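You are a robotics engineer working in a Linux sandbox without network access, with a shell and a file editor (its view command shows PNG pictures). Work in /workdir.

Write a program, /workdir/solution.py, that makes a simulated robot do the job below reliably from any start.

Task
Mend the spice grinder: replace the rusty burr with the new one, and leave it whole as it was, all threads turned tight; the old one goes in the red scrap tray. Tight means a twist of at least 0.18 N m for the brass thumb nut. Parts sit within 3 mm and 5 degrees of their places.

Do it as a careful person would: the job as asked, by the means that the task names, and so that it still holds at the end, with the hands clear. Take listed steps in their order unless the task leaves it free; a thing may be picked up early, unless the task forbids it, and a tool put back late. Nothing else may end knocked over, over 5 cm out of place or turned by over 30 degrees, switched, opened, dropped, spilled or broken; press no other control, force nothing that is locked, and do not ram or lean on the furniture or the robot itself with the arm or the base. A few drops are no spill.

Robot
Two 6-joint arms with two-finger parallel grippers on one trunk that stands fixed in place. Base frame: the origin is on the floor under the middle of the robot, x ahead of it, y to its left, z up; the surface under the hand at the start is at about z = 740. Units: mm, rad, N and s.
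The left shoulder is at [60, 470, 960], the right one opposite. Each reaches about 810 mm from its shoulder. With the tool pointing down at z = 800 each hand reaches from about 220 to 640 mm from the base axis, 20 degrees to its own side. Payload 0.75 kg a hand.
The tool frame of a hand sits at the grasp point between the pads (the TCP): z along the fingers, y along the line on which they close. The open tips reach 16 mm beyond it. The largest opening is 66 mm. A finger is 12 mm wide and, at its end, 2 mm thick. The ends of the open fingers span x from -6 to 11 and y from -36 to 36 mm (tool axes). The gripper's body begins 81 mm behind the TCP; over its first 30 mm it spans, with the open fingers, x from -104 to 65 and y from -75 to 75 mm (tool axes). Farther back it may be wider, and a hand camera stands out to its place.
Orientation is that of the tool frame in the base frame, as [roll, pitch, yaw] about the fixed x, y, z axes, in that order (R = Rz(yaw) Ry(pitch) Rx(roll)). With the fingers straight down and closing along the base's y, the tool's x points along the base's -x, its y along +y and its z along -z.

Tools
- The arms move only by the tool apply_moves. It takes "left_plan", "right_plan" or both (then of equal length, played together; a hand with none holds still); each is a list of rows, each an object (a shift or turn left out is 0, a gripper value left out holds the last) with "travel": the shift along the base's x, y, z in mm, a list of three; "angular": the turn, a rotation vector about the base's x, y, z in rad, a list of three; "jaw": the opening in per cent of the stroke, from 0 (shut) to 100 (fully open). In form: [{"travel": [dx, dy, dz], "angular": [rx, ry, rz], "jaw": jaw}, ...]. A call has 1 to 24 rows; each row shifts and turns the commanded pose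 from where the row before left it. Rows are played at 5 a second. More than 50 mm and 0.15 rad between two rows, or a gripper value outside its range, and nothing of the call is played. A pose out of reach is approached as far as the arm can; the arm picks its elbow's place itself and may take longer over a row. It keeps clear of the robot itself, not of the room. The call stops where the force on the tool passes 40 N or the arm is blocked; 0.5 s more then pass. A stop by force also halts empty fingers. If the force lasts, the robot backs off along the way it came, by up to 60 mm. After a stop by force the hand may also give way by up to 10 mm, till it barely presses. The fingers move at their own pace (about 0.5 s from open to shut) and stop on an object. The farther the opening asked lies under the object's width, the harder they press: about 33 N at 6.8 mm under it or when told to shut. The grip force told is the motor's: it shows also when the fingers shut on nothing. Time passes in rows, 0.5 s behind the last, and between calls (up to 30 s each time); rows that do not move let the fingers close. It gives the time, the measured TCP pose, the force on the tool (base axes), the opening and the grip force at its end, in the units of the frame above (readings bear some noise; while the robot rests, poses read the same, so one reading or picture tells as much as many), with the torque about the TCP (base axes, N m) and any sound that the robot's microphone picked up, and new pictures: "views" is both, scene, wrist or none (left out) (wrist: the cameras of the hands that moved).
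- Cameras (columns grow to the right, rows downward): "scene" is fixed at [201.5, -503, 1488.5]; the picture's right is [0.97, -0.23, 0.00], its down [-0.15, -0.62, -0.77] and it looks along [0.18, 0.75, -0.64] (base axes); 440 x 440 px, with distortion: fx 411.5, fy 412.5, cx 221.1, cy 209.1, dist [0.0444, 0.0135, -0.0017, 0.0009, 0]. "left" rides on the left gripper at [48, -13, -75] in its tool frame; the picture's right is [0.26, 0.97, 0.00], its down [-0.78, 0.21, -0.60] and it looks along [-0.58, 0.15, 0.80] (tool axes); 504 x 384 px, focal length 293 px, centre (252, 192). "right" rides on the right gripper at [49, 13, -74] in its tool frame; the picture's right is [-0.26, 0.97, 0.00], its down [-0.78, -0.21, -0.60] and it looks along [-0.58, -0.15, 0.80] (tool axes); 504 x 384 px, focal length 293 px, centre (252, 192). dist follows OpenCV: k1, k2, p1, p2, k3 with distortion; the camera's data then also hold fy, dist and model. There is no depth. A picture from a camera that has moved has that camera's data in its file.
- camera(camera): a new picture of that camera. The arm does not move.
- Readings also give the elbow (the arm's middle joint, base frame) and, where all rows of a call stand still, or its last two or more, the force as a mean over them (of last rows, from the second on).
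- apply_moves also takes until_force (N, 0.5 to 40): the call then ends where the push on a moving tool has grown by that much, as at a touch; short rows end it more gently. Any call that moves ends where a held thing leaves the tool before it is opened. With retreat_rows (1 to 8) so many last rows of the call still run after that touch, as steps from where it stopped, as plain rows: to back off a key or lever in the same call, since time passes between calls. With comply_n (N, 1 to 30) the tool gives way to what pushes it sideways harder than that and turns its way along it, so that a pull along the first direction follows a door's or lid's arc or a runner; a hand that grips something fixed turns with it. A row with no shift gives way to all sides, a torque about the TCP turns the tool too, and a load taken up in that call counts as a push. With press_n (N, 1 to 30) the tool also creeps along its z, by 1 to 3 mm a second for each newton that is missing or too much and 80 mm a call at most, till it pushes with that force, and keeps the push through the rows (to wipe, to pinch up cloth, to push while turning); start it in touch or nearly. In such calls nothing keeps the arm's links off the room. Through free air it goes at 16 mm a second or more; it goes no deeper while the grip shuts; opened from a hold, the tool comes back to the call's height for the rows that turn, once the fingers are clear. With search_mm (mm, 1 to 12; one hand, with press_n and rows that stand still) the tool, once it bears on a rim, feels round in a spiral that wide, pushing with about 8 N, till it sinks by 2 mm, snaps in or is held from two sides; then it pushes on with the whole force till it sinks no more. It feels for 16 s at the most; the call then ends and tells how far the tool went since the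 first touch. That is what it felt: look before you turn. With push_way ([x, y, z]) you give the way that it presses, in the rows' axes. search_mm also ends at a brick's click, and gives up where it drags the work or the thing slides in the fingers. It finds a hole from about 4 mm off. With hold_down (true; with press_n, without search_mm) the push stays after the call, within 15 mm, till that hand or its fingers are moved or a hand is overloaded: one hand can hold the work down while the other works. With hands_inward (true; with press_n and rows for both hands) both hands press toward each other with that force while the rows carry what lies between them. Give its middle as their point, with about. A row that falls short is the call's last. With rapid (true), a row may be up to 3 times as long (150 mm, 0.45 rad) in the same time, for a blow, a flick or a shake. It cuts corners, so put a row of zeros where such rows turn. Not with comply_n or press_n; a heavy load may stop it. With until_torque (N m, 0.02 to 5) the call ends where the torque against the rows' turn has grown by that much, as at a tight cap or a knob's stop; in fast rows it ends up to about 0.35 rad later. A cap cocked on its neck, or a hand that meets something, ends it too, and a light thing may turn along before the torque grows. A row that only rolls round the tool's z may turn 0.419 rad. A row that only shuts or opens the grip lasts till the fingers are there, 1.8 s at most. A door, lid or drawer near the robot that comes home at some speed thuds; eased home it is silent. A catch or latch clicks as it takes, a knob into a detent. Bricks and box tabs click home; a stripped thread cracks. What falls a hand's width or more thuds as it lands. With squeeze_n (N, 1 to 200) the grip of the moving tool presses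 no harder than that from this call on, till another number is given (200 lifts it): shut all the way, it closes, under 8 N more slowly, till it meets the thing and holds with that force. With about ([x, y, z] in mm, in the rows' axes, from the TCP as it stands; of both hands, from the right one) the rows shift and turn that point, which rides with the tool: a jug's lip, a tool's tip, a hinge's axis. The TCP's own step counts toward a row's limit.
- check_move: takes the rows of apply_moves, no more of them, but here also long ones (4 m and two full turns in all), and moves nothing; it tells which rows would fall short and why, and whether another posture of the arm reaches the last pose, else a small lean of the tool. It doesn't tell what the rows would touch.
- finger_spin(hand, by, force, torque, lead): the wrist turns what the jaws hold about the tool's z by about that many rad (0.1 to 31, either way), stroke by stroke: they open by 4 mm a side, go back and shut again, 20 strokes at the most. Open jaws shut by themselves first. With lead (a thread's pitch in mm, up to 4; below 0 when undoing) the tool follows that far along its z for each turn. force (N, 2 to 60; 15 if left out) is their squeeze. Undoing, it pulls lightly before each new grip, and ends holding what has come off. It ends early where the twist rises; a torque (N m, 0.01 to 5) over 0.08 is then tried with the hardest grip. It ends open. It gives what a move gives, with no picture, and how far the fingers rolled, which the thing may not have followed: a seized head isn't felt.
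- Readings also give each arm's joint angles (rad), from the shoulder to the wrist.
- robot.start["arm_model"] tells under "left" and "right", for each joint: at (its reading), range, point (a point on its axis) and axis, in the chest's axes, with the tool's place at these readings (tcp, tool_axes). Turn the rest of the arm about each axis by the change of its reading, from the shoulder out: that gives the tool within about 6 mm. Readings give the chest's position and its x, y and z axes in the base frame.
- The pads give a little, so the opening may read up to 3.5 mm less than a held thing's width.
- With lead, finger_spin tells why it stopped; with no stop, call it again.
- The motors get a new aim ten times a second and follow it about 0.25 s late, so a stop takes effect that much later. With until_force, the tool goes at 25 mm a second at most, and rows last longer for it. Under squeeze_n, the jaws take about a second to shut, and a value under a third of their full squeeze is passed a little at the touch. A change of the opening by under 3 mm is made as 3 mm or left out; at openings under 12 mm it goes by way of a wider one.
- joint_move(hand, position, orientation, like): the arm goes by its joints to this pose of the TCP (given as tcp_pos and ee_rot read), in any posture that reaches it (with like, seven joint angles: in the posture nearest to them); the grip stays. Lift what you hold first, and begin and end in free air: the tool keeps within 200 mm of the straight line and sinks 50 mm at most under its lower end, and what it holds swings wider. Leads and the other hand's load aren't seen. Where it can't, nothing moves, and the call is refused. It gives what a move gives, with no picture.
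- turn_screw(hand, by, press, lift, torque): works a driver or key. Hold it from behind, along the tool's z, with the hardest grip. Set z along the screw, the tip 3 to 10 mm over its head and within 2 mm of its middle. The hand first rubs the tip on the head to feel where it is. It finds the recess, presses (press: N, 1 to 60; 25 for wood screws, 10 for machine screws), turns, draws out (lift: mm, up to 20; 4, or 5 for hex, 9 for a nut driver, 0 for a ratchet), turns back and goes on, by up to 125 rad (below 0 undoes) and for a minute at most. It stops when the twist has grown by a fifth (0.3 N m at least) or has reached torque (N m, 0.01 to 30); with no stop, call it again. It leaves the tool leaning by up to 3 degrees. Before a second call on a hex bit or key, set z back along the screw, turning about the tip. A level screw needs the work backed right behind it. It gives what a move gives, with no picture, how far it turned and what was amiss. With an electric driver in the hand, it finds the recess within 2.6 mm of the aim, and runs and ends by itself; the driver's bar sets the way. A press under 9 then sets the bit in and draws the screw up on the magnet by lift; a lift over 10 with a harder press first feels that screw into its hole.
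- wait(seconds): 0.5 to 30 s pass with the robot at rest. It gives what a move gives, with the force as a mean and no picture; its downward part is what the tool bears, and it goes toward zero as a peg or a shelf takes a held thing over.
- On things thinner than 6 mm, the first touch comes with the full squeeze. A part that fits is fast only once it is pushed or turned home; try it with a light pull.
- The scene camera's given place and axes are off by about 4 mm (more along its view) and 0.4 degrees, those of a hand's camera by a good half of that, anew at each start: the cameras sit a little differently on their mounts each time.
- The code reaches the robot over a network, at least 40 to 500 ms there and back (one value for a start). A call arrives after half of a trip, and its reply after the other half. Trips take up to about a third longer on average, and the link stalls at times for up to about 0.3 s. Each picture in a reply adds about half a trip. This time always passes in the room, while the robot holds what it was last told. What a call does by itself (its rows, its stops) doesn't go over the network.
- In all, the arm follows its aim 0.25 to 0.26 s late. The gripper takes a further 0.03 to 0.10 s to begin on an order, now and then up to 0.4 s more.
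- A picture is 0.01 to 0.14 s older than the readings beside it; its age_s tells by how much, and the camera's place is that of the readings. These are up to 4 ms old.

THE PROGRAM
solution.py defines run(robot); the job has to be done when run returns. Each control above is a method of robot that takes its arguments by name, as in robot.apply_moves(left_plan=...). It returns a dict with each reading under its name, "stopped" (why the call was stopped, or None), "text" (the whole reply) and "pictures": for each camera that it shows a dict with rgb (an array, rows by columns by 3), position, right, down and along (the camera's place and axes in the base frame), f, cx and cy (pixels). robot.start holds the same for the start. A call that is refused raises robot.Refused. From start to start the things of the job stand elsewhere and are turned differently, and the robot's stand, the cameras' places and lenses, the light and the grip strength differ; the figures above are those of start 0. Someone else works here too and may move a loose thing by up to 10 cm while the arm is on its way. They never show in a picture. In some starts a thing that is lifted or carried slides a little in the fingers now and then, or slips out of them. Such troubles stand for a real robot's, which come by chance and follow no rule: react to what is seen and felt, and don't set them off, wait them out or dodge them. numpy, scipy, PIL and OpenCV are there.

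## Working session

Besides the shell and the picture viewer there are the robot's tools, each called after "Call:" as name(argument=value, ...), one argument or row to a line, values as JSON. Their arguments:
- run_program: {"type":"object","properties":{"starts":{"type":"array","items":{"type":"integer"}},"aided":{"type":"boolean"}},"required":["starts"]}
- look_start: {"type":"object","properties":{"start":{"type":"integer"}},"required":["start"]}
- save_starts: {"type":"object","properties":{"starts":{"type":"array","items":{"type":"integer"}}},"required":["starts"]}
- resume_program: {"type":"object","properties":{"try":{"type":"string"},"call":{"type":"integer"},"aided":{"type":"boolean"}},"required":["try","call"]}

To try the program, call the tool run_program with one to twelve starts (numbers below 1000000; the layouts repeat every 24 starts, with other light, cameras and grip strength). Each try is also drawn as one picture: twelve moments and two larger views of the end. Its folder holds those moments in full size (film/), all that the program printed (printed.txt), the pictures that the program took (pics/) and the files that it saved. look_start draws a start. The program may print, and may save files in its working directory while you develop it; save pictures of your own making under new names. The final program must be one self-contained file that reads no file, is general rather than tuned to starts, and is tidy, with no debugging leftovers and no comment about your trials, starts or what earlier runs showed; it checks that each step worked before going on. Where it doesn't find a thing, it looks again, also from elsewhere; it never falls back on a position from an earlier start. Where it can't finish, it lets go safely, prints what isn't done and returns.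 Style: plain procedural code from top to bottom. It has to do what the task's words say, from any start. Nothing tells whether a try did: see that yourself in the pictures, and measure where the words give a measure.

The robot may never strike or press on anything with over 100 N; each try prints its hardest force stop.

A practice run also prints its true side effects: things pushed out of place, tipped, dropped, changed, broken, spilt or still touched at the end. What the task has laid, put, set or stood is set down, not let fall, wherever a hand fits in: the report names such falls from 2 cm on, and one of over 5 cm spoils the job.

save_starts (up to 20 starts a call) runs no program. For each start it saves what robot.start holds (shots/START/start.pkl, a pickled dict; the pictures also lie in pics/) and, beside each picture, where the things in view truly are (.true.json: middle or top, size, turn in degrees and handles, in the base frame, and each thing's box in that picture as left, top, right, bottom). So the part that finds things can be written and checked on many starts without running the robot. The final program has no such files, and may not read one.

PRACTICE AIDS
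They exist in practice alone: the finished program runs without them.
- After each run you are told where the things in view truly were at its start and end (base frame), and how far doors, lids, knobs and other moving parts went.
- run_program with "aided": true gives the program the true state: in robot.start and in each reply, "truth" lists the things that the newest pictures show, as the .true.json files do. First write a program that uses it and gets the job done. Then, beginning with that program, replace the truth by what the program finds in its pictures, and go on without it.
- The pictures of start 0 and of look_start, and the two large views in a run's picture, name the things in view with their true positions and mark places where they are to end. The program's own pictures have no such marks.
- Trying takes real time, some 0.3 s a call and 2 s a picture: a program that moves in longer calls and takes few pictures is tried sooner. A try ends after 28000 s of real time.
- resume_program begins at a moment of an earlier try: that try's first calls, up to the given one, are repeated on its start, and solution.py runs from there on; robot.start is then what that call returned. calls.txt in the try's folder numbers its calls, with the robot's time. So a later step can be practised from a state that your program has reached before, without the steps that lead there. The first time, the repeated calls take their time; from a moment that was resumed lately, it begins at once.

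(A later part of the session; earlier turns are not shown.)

```bash
cd /workdir; cat src/g_hand.py
```

```text
# ---------------------------------------------------------------- choosing grips and places

def places_for(job, part, where):
    """The poses that a part may take on the grinder or in the tray."""
    if where == "tray":
        return [job.tray.pose @ upright((0, 0, TRAY_FLOOR), yaw)
                for yaw in np.arange(12) * np.pi / 6]
    count = 1 if part is job.hopper else min(part.folds, 12)
    return [job.base.pose @ upright((0, 0, part.seat), yaw)
            for yaw in np.arange(count) * 2 * np.pi / count]


def lean_of(hand):
    return np.arccos(min(1.0, -hand[2, 2]))


def strain(job, arm, part, grip, pose, where):
    """How awkward it is to hold a part so at a place; infinite where it cannot be done."""
    hand = pose @ inv(grip)
    steepest = 1 if where != "grinder" else 0.05 if part is job.nut else 0.4
    if lean_of(hand) > steepest or not reachable(arm, hand):
        return np.inf
    near = {"table": [], "tray": [job.tray.name],
            "grinder": ["shaft"] + [item.name for item in grinder(job)[1:]]}[where]
    room = clearance(job, arm, hand, part.lie.width + 20, near + [part.name])
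    top = raised(hand, STUD_TOP - part.seat - part.bore if where == "grinder" else 30)
    if room <= 1:
        return np.inf
    return (2 * lean_of(hand) + 0.3 * abs(solve(arm, hand)[5])
            + max(0, stretch(arm, top) - 570) / 25 + max(0, 12 - room) / 5)


def best_place(job, arm, part, grip, where):
    """The least awkward pose on the grinder or in the tray, with its strain."""
    if where == "grinder" and arm is not job.main:
        return np.inf, None
    return min(((strain(job, arm, part, grip, pose, where), pose)
                for pose in places_for(job, part, where)), key=lambda one: one[0])


def grips_for(part, lie):
    """Poses that a part lying so may have in the tool, each with a cost for not being upright."""
    grips, standing = [], lie is part.lies[0]
    for pitch, yaw in product(LEANS if standing else PITCHES, lie.yaws):
        hand = pointing_down(carry(lie.pose, lie.handle), yaw, pitch) @ frame(-np.array(lie.pad))
        lowest = carry(hand, finger_corners(lie.width, 1, [FINGER_TIP]))[:, 2].min()
        grip = inv(drawn_back(hand, max(0, 2 - lowest) / np.cos(pitch))) @ lie.pose
        grips.append((0 if standing else 10 * max(lean_of(inv(grip)), 0.7), grip))
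    return grips


def choose_grip(job, part, where):
    """The arm and the grip best suited to take a part where it is to go, or to stand it up.

    An arm that has handed the part over to the other takes it back only if need be.
    """
    options = [(cost + strain(job, arm, part, grip, part.pose, part.place), arm, grip)
               for arm in ([job.main] if part.place == "grinder" else job.arms)
               for cost, grip in grips_for(part, part.lie)]
    best, choice = np.inf, None
    for cost, arm, grip in sorted(options, key=lambda one: one[0]):
        if cost < best and where != "table":
            cost += min(best_place(job, arm, part, grip, where)[0], 12 if arm is part.giver else 6)
        if cost < best:
            best, choice = cost, (arm, grip)
    if choice is None:
        raise DeadEnd(f"the {part.name} is out of reach")
    return choice


def cost_to_lay(job, arm, pose):
    """How awkward it is to let the held part go in a pose, and to stand it up from there."""
    part, tilt = arm.held, tilt_of(pose)
    cost = strain(job, arm, part, arm.grip, pose, "table")
    if tilt < 0.75 or cost == np.inf:
        return cost + 6 * tilt
    side = part.lies[1]
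    lying = upright((*pose[:2, 3], TABLE), np.arctan2(pose[1, 2], pose[0, 2])) @ side.pose
    return cost + 60 * (tilt - 1.6) ** 2 + min(more + strain(job, arm, part, grip, lying, "table")
                                               for more, grip in grips_for(part, side))


def parking_place(job, arm, taker):
    """A free place on the table for the held part, handy for the arm that is to take it next."""
    part, spots = arm.held, GRID[::3, ::3].reshape(-1, 3)
    own = np.arctan2(-arm.grip[0, 2], -arm.grip[2, 2])      # the pitch that holds it upright
    standing = part.lie is part.lies[0]
    turns = [pointing_down((0, 0, 0), swing, pitch) @ arm.grip for swing in np.arange(8) * np.pi / 4
             for pitch in ([own] if standing else PITCHES)]
    turns = [resting(part, frame(-turn[:3, 3]) @ turn) for turn in turns]
    taken = obstacles(job) + [(pose, -30, 30) for pose in job.blocked]
    room = room_at(job, spots)
    free = np.minimum(room, distance(spots, taken)) - part.high[0]
    away = norm(spots[:, :2] - taker.points[1][:2], axis=1)
    toil = (abs(away - (420 if standing else 370)) + 4 * np.maximum(0, away - 610)
            + 0.2 * norm(spots - part.pose[:3, 3], axis=1) + 0.6 * np.maximum(0, 170 - room)
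            + 3 * np.maximum(0, (70 if standing else 150) - free))
    for index in np.argsort(toil):
        if free[index] > 20 and norm(spots[index, :2] - arm.points[1][:2]) < 720:
            poses = [upright(spots[index], bearing(arm, spots[index])) @ turn for turn in turns]
            costs = [cost_to_lay(job, arm, pose) for pose in poses]
            if min(costs) < (3.5 if standing else 40):
                return poses[np.argmin(costs)]
    raise DeadEnd(f"there is no free place for the {part.name}")


# ---------------------------------------------------------------- taking and putting down

def close_on(arm, part, leeway=3.5):
    set_jaw(arm, 0)
    if abs(arm.width - part.lie.width) > leeway:
        set_jaw(arm, part.lie.width + 20)
        part.place = "lost"
        raise Trouble(f"the fingers missed the {part.name}")
    arm.grip = inv(tool(arm)) @ part.pose
    arm.grip[1, 3] -= carry(arm.grip, part.lie.handle)[1]
    arm.held, part.place = part, "hand"
    part.pose = tool(arm) @ arm.grip


def let_go(arm, place):
    ease(arm)
    part = arm.held
    arm.held, part.place = None, place
    set_jaw(arm, part.lie.width + 20)


def reach_for(job, part, where):
    """Bring the open fingers round a part, looking at it on the way; give the arm."""
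    whole = job.base if part.place == "grinder" else part
    for attempt in range(4):
        arm, grip = choose_grip(job, part, where)
        use(job, arm)
        set_jaw(arm, part.lie.width + 26)
        expected = part.pose
        travel(job, arm, drawn_back(part.pose @ inv(grip), 56))
        reset_aim(arm)
        if not locate(job, steady_look(arm), whole, wide=attempt > 1):
            if whole is part:
                break
            search(job, whole)
            continue
        change = gap(expected, part.pose)
        if norm(change[:3]) > 8 or norm(change[3:]) > 0.3:
            continue
        move(arm, drawn_back(part.pose @ inv(grip), 25), step=12)
        settle(arm, drawn_back(part.pose @ inv(grip), 25), 2.5)
        move(arm, drawn_back(part.pose @ inv(grip), 2), step=6, until_force=12)
        seen = not arm.stopped and locate(job, steady_look(arm), whole)
        if seen and norm((inv(tool(arm)) @ part.pose @ inv(grip))[:3, 3] * (0.5, 1, 0.6)) < 8:
            settle(arm, part.pose @ inv(grip), 1.1)
            if apart(tool(arm), part.pose @ inv(grip)) < 4:
                return arm
        move(arm, drawn_back(tool(arm), 50), step=12)
    part.place = "lost"
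    raise Trouble(f"the fingers did not get round the {part.name}")


def lower(arm, pose):
    """Lower the held part onto a pose till it bears; tell how far above the pose that is."""
    above = arm.held.pose[2, 3] - pose[2, 3]
    for _ in range(8):
        move(arm, raised(pose, min(-5, above - 6)) @ inv(arm.grip), step=3, until_force=6)
        before, above = above, arm.held.pose[2, 3] - pose[2, 3]
        pushing = arm.stopped or arm.force[2] > 1.5
        if above < -12 or pushing and (above < 2 or above > before - 1):
            break
    return above


def set_down(job, arm, pose, place):
    """Put the held part down; one that does not stand upright has to be looked at again."""
    part = arm.held
    travel(job, arm, raised(pose, 40) @ inv(arm.grip))
    if not -12 < lower(arm, pose) < 14:
        move(arm, raised(tool(arm), 50), step=10)
        job.blocked.append(frame(pose[:3, 3]))
        raise Trouble(f"the {part.name} does not come to rest where it should")
    let_go(arm, place if tilt_of(pose) < 0.1 else "lost")
    part.lie = part.lies[0]
    part.pose = upright((*part.pose[:2, 3], pose[2, 3]), yaw_of(part.pose))
    move(arm, drawn_back(tool(arm), 50), step=12)


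def tip_up_hopper(job):
    """Tip the toppled hopper back onto its foot with a level push at the top of its rim."""
    def stroke(arm, yaw):
        return [within_reach(arm, level_of(job.hopper) @ pointing_down((x, 0, 107), yaw))
                for x in (85, -35)]

    def room(choice):
        return min(clearance(job, choice[0], pose, 30, [job.hopper.name])
                   if reachable(choice[0], pose) else -np.inf for pose in stroke(*choice))

    arm, yaw = max(product(job.arms, (0, np.pi)), key=room)
    if room((arm, yaw)) < 0:
        raise DeadEnd("the toppled hopper is out of reach")
    use(job, arm)
    set_jaw(arm, 30)
    start, end = stroke(arm, yaw)
    travel(job, arm, raised(start, 40))
    settle(arm, start, 3)
    move(arm, end, step=6)
    move(arm, raised(tool(arm), 60), step=12)
    job.hopper.place = "lost"


def pluck_nut(job, spot):
    """Lift the nut from a spot on the grinder, however it lies, and lay it on the table."""
    def grasp(turn):
        outward = np.arctan2(spot[1], spot[0])
        return job.base.pose @ pointing_down(spot, outward + turn) @ frame((-3, 0, -9))

    def merit(turn):
        room = clearance(job, arm, grasp(turn), 46, [job.old.name, job.new.name])
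        return reachable(arm, grasp(turn)), room

    arm, nut = job.main, job.nut
    turn = max((np.pi, 0), key=merit)
    set_jaw(arm, 46)
    travel(job, arm, raised(grasp(turn), 100))
    settle(arm, raised(grasp(turn), 28), 2.5)
    locate(job, steady_look(arm), job.base)
    move(arm, grasp(turn), step=5, until_force=10)
    settle(arm, grasp(turn), 1.5)
    nut.lie, nut.pose = nut.lies[0], job.base.pose @ frame(spot - (0, 0, nut.high[2] / 2))
    close_on(arm, nut, 7)
    move(arm, raised(tool(arm), 100), step=10)
    set_down(job, arm, parking_place(job, arm, arm), "lost")


def seen_in_tray(job, view, part):
    locate(job, view, job.tray)
    motion, share = fit(view, scene_of([part]), scene_of([job.tray]), part.pose,
                        (5, 5, 1, 0.01, 0.01, 0.3))
    part.pose = motion @ part.pose
    return share > 0.3 and (abs(carry(inv(job.tray.pose), part.pose[:3, 3])[:2]) < (45, 30)).all()


def put_in_tray(job, arm):
    """Stand the held part in the tray, if this arm can do that."""
    part = arm.held
    for _ in range(3):
        cost, pose = best_place(job, arm, part, arm.grip, "tray")
        if cost == np.inf:
            return
        expected = job.tray.pose
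        travel(job, arm, raised(pose, 110) @ inv(arm.grip))
        if not locate(job, steady_look(arm), job.tray):
            search(job, job.tray)
        elif apart(expected, job.tray.pose) < 10:
            set_down(job, arm, job.tray.pose @ inv(expected) @ pose, "tray")
            if not seen_in_tray(job, steady_look(arm), part):
                part.place = "lost"
            return
```

```bash
cd /workdir; cat src/i_job.py; cat src/f_find.py
```

```text
# ---------------------------------------------------------------- the job

def find_lost(job, part):
    """Look for a part that is not where it should be: on the shaft if it was over it."""
    if norm(off_shaft(job, part)) < 20 and tilt_of(part.pose) < 0.5:
        view = look_at(job, job.main, middle_of(job.base), 130)
        if view and read_shaft(job, view, part):
            return
    if part is job.nut and job.hopper.place == "table":
        spot = spot_loose_nut(job)
        if spot is not None:
            pluck_nut(job, spot)
    search(job, part)
    part.place = "table"


def take(job, part, where):
    """Grip a part and lift it clear."""
    arm = reach_for(job, part, where)
    mounted = part.place == "grinder"
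    if mounted and part is job.nut:
        unscrew(job, arm)
    else:
        close_on(arm, part)
    if mounted:
        draw_off(job, arm)
    else:
        move(arm, raised(tool(arm), 30), step=10)


def put(job, arm, where):
    """Put the held part where it belongs, or else on the table to be taken anew."""
    if where == "tray":
        put_in_tray(job, arm)
    if where == "grinder":
        mount(job, arm)
    if arm.held:
        taker = nearest_arm(job, job.tray.pose[:3, 3]) if where == "tray" else job.main
        arm.held.giver = None if arm is taker else arm
        set_down(job, arm, parking_place(job, arm, taker), "table")


def back_off(job):
    """Raise the hands that are down among the things."""
    for arm in job.arms:
        if not arm.held and arm.width < 30:
            set_jaw(arm, 40)
        height = tool(arm)[2, 3]
        if height < TABLE + 250:
            move(arm, raised(tool(arm), min(110, TABLE + 260 - height)), step=15)


def holder(job):
    return next((arm for arm in job.arms if arm.held), None)


def persist(job, tries, step, *what):
    """Do a step, starting it over after a mishap."""
    for _ in range(tries):
        try:
            if step(job, *what):
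                return
        except (Trouble, job.robot.Refused) as trouble:
            print(f"{trouble}; trying again")
            back_off(job)
    raise DeadEnd(f"{tries} tries were of no avail")


def deliver(job, part, where):
    """Bring a part to the table, the tray or the grinder, or nearer; tell whether it is there."""
    if part.place == "lost":
        find_lost(job, part)
    if part is job.hopper and part.lie is not part.lies[0]:
        tip_up_hopper(job)
    elif not part.place == where == "table":
        if part.place != "hand":
            take(job, part, where)
        put(job, holder(job), where)
    return part.place == where


def work_through(job, steps):
    while steps:
        persist(job, 14, deliver, *steps[0])
        steps.pop(0)


def mend(job, steps):
    """Do the steps and strike them off; lift the hopper for a nut that is nowhere else."""
    persist(job, 3, get_bearings)
    try:
        work_through(job, steps)
    except DeadEnd:
        if job.nut.place != "lost" or job.hopper.place != "grinder":
            raise
        print("the thumb nut may have fallen into the hopper; looking under it")
        if job.old.place == "tray":
            steps[:0] = [(job.hopper, "grinder"), (job.crank, "grinder")]
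        steps[:0] = [(job.crank, "table"), (job.hopper, "table"), (job.nut, "table")]
        work_through(job, steps)


def withdraw(job):
    """Set down whatever is still held, and take both hands away."""
    arm = holder(job)
    try:
        if arm:
            set_down(job, arm, parking_place(job, arm, arm), "table")
    except (Trouble, DeadEnd, job.robot.Refused):
        if arm.held:
            lower(arm, raised(arm.held.pose, TABLE - arm.held.pose[2, 3]))
            let_go(arm, "lost")
    back_off(job)
    use(job, None)


def run(robot):
    job = make_things()
    job.robot, job.arms = robot, [make_arm(robot, name) for name in ("left", "right")]
    steps = [(job.nut, "table"), (job.crank, "table"), (job.hopper, "table"), (job.old, "tray"),
             (job.new, "grinder"), (job.hopper, "grinder"), (job.crank, "grinder"),
             (job.nut, "grinder")]
    try:
        mend(job, steps)
    except (Trouble, DeadEnd, robot.Refused) as trouble:
        print(f"Giving up: {trouble}.")
    for part, where in steps:
        print(f"Not done: bringing the {part.name} to the {where}.")
    try:
        withdraw(job)
    except (Trouble, robot.Refused) as trouble:
        print(f"Not done: taking the hands away; {trouble}.")
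# ---------------------------------------------------------------- finding things

def middle_of(item):
    return carry(item.pose, (item.low + item.high) / 2 + (0, 0, 70 * (item.name == "grinder")))


def group_of(job, item):
    return grinder(job) if item is job.base else [item]


def shift_group(group, motion):
    for item in group:
        item.pose = motion @ item.pose


def rest_of(job, group):
    names = [item.name for item in group]
    return scene_of(item for item in job.things if item.name not in names and item.place != "lost")


def rest(job, item, lie, level):
    """Take a thing to lie so on the table, at the place and yaw of the pose level."""
    pose, item.lie = upright((*level[:2, 3], TABLE), yaw_of(level)) @ lie.pose, lie
    if item.pose is None:
        for part in group_of(job, item):
            part.pose = raised(np.eye(4), 0 if part is item else part.seat)
    shift_group(group_of(job, item), pose @ inv(item.pose))


def level_of(item):
    return item.pose @ inv(item.lie.pose)


def lies_of(item):
    return item.lies if item.place == "lost" else [item.lie]


def match_lying(job, view, item, lie, middle, span, hidden):
    """Lay a thing near a point, placed and turned to match a picture best; give the score."""
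    rest(job, item, lie, frame(turn=(0, 0, yaw_of(level_of(item)))))
    rest(job, item, lie, frame(middle - middle_of(item)) @ level_of(item))
    count = 24 // lie.folds
    for steps, reach in ((np.arange(count) - count // 2, span), ((0, -1 / 3, 1 / 3), 6)):
        scene, middle, tries = scene_of(group_of(job, item)), middle_of(item), []
        for step in steps:
            turn = turned_about(middle, (0, 0, step * np.pi / 12))
            shift, score = match(view, moved(scene, turn), middle, reach, hidden)
            if item is job.nut:
                score += 0.4 * nut_marks(view, shift @ turn @ item.pose)
            tries.append((score, shift @ turn @ level_of(item)))
        score, level = max(tries, key=lambda one: one[0])
        rest(job, item, lie, level)
    return score


def fit_lying(job, view, item, turn):
    """Fit a thing on the table to a picture; give the share of its edges that agree."""
    group = group_of(job, item)
    level = (1, 0.005, 0.005) if job.main else (20, 0.06, 0.06)
    motion, share = fit(view, scene_of(group), rest_of(job, group), frame(middle_of(item)),
                        (10, 10, *level, turn))
    shift_group(group, motion)
    return share


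def locate(job, view, item, wide=False):
    """Correct the pose of a thing on the table from a picture; tell whether it was seen."""
    known, middle, tries = (item.lie, level_of(item)), middle_of(item), []
    if not wide:
        rest(job, item, *known)
        if fit_lying(job, view, item, 0.02 if item is job.base else 0.2) > item.sure:
            return True
    hidden = silhouettes(view, rest_of(job, group_of(job, item)))
    for lie in lies_of(item):
        score = match_lying(job, view, item, lie, middle, 120, hidden)
        share = fit_lying(job, view, item, 0.1)
        if score + share > 1.1 and room_at(job, middle_of(item)[None]) > 5:
            tries.append((score + 0.2 * share, lie, level_of(item)))
    rest(job, item, *(max(tries, key=lambda one: one[0])[1:] if tries else known))
    return bool(tries)


def tints(view):
    """Masks of a picture by kind of colour, judged against the table's own colour."""
    usual = view.table + 4
    red, green, blue = cv2.split((cv2.GaussianBlur(view.rgb, (3, 3), 0) + 4) / usual)
    warmth, blueness = red / green, 2 * blue / (red + green)
    grey = (usual[0] + usual[1]) / (2 * usual[2])
    masks = {
        "table": (abs(warmth - 1) < 0.17) & (abs(green - 1) < 0.42) & (blueness > 0.65)
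        & (blueness < 0.45 + 0.55 * grey),
        "lit table": (abs(warmth - 1) < 0.07) & (abs(green - 1) < 0.42)
        & (abs(blueness - 1) < 0.17),
        "red": warmth > 2.4, "copper": warmth > 1.45, "iron": (green < 0.5) & (warmth < 1.3),
        "brass": (blueness < 0.65) & (warmth < 1.6),
        "steel": (blueness > 0.3 + 0.7 * grey) & (green > 0.4),
    }
    return {name: mask & ~view.mask for name, mask in masks.items()}


def map_room(job, views):
    """Note how deep each spot lies in the part of the table that is bare or under known things."""
    def seen(tint):
        return np.max([cv2.remap(tints(view)[tint].astype(np.uint8), np.float32(pixels(view, GRID)),
                                 None, cv2.INTER_NEAREST) for view in views], axis=0)

    lit = seen("lit table")
    known = distance(GRID.reshape(-1, 3), obstacles(job)).reshape(lit.shape) < 25
    _, areas = cv2.connectedComponents(
        cv2.morphologyEx(lit | known, cv2.MORPH_OPEN, np.ones((11, 11))))
    largest = areas == np.bincount(areas[areas > 0]).argmax()
    top = cv2.fillConvexPoly(0 * lit, cv2.convexHull(cv2.findNonZero(lit & largest)), 1)
    bare = np.pad(top & (seen("table") | known), 10)
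    for operation, size in ((cv2.MORPH_OPEN, 5), (cv2.MORPH_CLOSE, 9), (cv2.MORPH_OPEN, 13)):
        bare = cv2.morphologyEx(bare, operation, np.ones((size, size)))
    inside, outside = (cv2.distanceTransform(mask, cv2.DIST_L2, 5) for mask in (bare, 1 - bare))
    job.room = 5 * (inside - outside)[10:-10, 10:-10]


def sightings(job, views, item):
    """Where and how the pictures may show a thing to lie, the likeliest first."""
    size, found = (item.high - item.low)[:2].prod() ** 0.5, []
    if item.pose is None:
        rest(job, item, item.lie, np.eye(4))
    known, lies = (item.lie, level_of(item)), lies_of(item)
    rest(job, item, *known)
    height = middle_of(item)[2]
    for view in views:
        masks, taken = tints(view), silhouettes(view, rest_of(job, group_of(job, item)))
        blobs = (masks[item.tint] & ~taken).astype(np.uint8)
        blobs = cv2.morphologyEx(blobs, cv2.MORPH_OPEN, np.ones((2, 2)))
        blobs = cv2.morphologyEx(blobs, cv2.MORPH_CLOSE, np.ones((5, 5)))
        _, _, shapes, centres = cv2.connectedComponentsWithStats(blobs)
        for (left, top, width, tall, area), centre in zip(shapes[1:], centres[1:]):
            place = on_level(view, centre, height)
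            across = size * view.focal / carry(inv(view.eye), place)[2]
            around = masks["table"][max(top - 8, 0):top + tall + 8,
                                    max(left - 8, 0):left + width + 8]
            if (0.04 < area / across ** 2 < 2 and 180 < place[0] < 760 and abs(place[1]) < 800
                    and around.sum() > 2 * (width + tall) and room_at(job, place[None]) > 5):
                for lie in lies:
                    score = match_lying(job, view, item, lie, place, 0.5 * across + 4, taken)
                    found.append((score, lie, level_of(item)))
    rest(job, item, *known)

    def merit(one):
        return 3 * one[0] + sum(score - 0.3 for score, _, level in found
                                if apart(level, one[2]) < 30)

    found, best = [one for one in found if one[0] > 0.35], []
    for _, lie, level in sorted(found, key=merit, reverse=True):
        if all(apart(level, other) > 40 for _, other in best):
            best.append((lie, level))
    return best


def survey(job, round_):
    """Overlook the table with both hands, from other places in each round."""
    views = []
    for arm in job.arms:
        use(job, arm)
        radius = (300, 440, 370)[round_ % 3]
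        for swing in ((1.05, 0.52, 0), (1.15, 0.8, 0.45, 0.05), (1.25, 0.9, 0.3, -0.3))[round_ % 3]:
            travel(job, arm, outlook(arm, swing, radius))
            views.append(steady_look(arm))
    return views


def steady_look(arm):
    play(arm, [arm.aim])
    return look(arm)


def nearest_arm(job, point):
    return min(job.arms, key=lambda arm: norm(np.asarray(point)[:2] - arm.points[1][:2]))


def look_at(job, arm, point, near, swings=(0, 0.6, -0.6), roll=0.0):
    """A picture of a point from the first of some sides that can be reached, if any can."""
    for swing in swings:
        pose = viewpoint(job, arm, point, near, swing, roll)
        if pose is not None:
            use(job, arm)
            travel(job, arm, pose)
            return steady_look(arm)
    return None


def inspect(job, item):
    """Look at a thing from near by; tell whether it is there."""
    middle = middle_of(item)
    view = look_at(job, nearest_arm(job, middle), middle, 60 + norm(item.high) * 0.9)
    return view is not None and locate(job, view, item, wide=True)


def search(job, item, views=()):
    """Find a thing: in the given pictures, round the place where it was, or anywhere."""
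    if item.pose is not None:
        last = np.r_[middle_of(item)[:2], TABLE]
        views = [look_at(job, nearest_arm(job, last), last, 280, roll=roll)
                 for roll in (0, 1.4, -1.4)]
        views = [view for view in views if view]
        if (item is job.base and views and locate(job, views[0], item, wide=True)
                and inspect(job, item)):
            return
    for round_ in range(4):
        known = item.pose is not None and (item.lie, level_of(item))
        for lie, level in sightings(job, views, item)[:4]:
            rest(job, item, lie, level)
            if inspect(job, item):
                return
        if known:
            rest(job, item, *known)
        if round_ < 3:
            views = survey(job, round_ + 1)
    raise DeadEnd(f"the {item.name} was not found")


def spot_loose_nut(job):
    """Where the nut's middle is on the grinder, if it lies loose on the ring or the plate."""
    spots = np.array([(x, y, 125 if np.hypot(x, y) < 32 else 113)
                      for x, y in product(range(-60, 61), repeat=2) if np.hypot(x, y) > 17])
    votes = np.zeros(len(spots))
    for roll in (2.1, 0, -2.1):
        view = look_at(job, job.main, middle_of(job.base), 180, roll=roll)
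        if view and locate(job, view, job.base):
            brass = cv2.GaussianBlur(np.float32(tints(view)["brass"]), (0, 0), 8)
            shown = np.float32(pixels(view, carry(job.base.pose, spots[None])))
            votes += cv2.remap(brass, shown, None, cv2.INTER_LINEAR)[0]
    return spots[votes.argmax()] if votes.max() > 0.7 else None


# ---------------------------------------------------------------- gauging the arms

def gauge_camera(arm, views):
    """Find where the camera sits from the outline of the open fingers."""
    view = SimpleNamespace(**vars(views[0]))
    view.rgb = np.sort([one.rgb for one in views], axis=0)[-1]
    view.eye, view.mask = arm.camera, np.zeros_like(view.mask)
    fingers = [block("black", finger_corners(view.width, side, FINGER)) for side in (-1, 1)]
    shift = np.zeros(3)
    for reach in (18, 10, 5, 3):
        edges = find_edges(view, [(fingers, frame(shift))], [], reach)
        if edges:
            edges.points = edges.points - shift
            plain = edges.points[:, 2] > np.where(edges.points[:, 0] > 3, -20, -40)
            shift = refine(lambda v: misses(view, edges, frame(v))[plain], shift, np.full(3, 3.0),
                           reach / 6, 1.0)
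    arm.mount[:3] = arm.seen_mount = -shift


def gauge_arms(job, views):
    """Fit the joints' offsets, the cameras' mounts and the grinder's pose to views of it."""
    def apply(values):
        for arm, own in zip(job.arms, values[3:].reshape(2, 12)):
            arm.offsets, arm.mount = own[:6], own[6:] + np.r_[arm.seen_mount, 0, 0, 0]
        for view in views:
            view.eye = tool(view.arm, view) @ camera_on(view.arm)
        return anchor @ upright((*values[:2], 0), values[2])

    def all_misses(values):
        pose = apply(values)
        return np.concatenate([misses(view, view.edges, pose) for view in views])

    anchor = upright((*job.base.pose[:2, 3], TABLE), yaw_of(job.base.pose))
    values = np.concatenate([np.zeros(3)] + [
        np.r_[arm.offsets, arm.mount - np.r_[arm.seen_mount, 0, 0, 0]] for arm in job.arms])
    joints, mount = [0.02, 0.008, 0.008, 0.04, 0.03, 0.05], [0.5] * 3 + [0.004] * 3
    spread = np.r_[50, 50, 0.5, joints, mount, joints, mount]
    for scale in (20, 3, 1):
        values = refine(all_misses, values, spread, scale, 0.05)
    shift_group(grinder(job), apply(values) @ inv(job.base.pose))
    return np.median(abs(all_misses(values)))


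def circle_grinder(job, main):
    """Pictures of the grinder from several sides, with both hands."""
    views = []
    for arm in sorted(job.arms, key=lambda one: one is main):
        use(job, arm)
        sides = [(0, -1.4, 0), (0.7, 0, 0.5), (0, 0, 0), (-0.7, 0, 0.5), (0, 1.4, 0)]
        if arm is main:
            sides = [(0, -2.3, 0), (0.8, 0, 0.6), (0, 0, 0), (-0.8, 0, 0.6), (0, 1.2, 0),
                     (0, 2.3, 0)]
        for swing, roll, pitch in sides:
            pose = viewpoint(job, arm, middle_of(job.base), 150, swing, roll, pitch)
            if pose is not None:
                travel(job, arm, pose)
                views.append(steady_look(arm))
    return views


def trace_grinder(job, view):
    """Note the grinder's edges in a picture; tell how well it matches at each of its turns."""
    place_camera(view)
    scene, middle = scene_of(grinder(job)), middle_of(job.base)
    shift = match(view, scene, middle, 70)[0]
    motion, share = fit(view, moved(scene, shift), [], frame(carry(shift, middle)),
                        (30, 30, 30, 0.1, 0.1, 0.2), (12, 8, 5, 3, 2))
    scene, pose = moved(scene, motion @ shift), motion @ shift @ job.base.pose
    view.edges = find_edges(view, scene, [], 2) if share > 0.3 else None
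    if view.edges:
        view.edges.points = carry(inv(pose), view.edges.points)
    return np.array([match(view, moved(scene, pose @ turn @ inv(pose)),
                           carry(pose, (0, 0, 120)), 4)[1] for turn in TURNS])


def calibrate(job):
    """Gauge the arms on the grinder, and make sure which way its crank points."""
    main = nearest_arm(job, job.base.pose[:3, 3])
    views = circle_grinder(job, main)
    for _ in range(3):
        votes, traced, miss = np.zeros(len(TURNS)), [], np.inf
        for view in views[::-1]:
            votes += trace_grinder(job, view)
            if view.edges:
                traced.append(view)
                miss = gauge_arms(job, traced)
        if votes.argmax() == 0:
            break
        shift_group(grinder(job), job.base.pose @ TURNS[votes.argmax()] @ inv(job.base.pose))
    counts = [sum(view.arm is arm for view in traced) for arm in job.arms]
    if votes.argmax() or miss > 1.5 or min(counts) < 1 or sum(counts) < 6:
        raise Trouble("the arms could not be gauged on the grinder")
    job.main = main
    job.base.lie.folds = 4      # without its crank, only the nearest quarter turn is to be sought


def get_bearings(job):
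    views = survey(job, 0)
    for arm in job.arms:
        gauge_camera(arm, [view for view in views if view.arm is arm])
    for view in views:
        place_camera(view)
    search(job, job.base, views)
    calibrate(job)
    for view in views:
        place_camera(view)
    for item in (job.tray, job.new):
        search(job, item, views)
        map_room(job, views)
    return True
```

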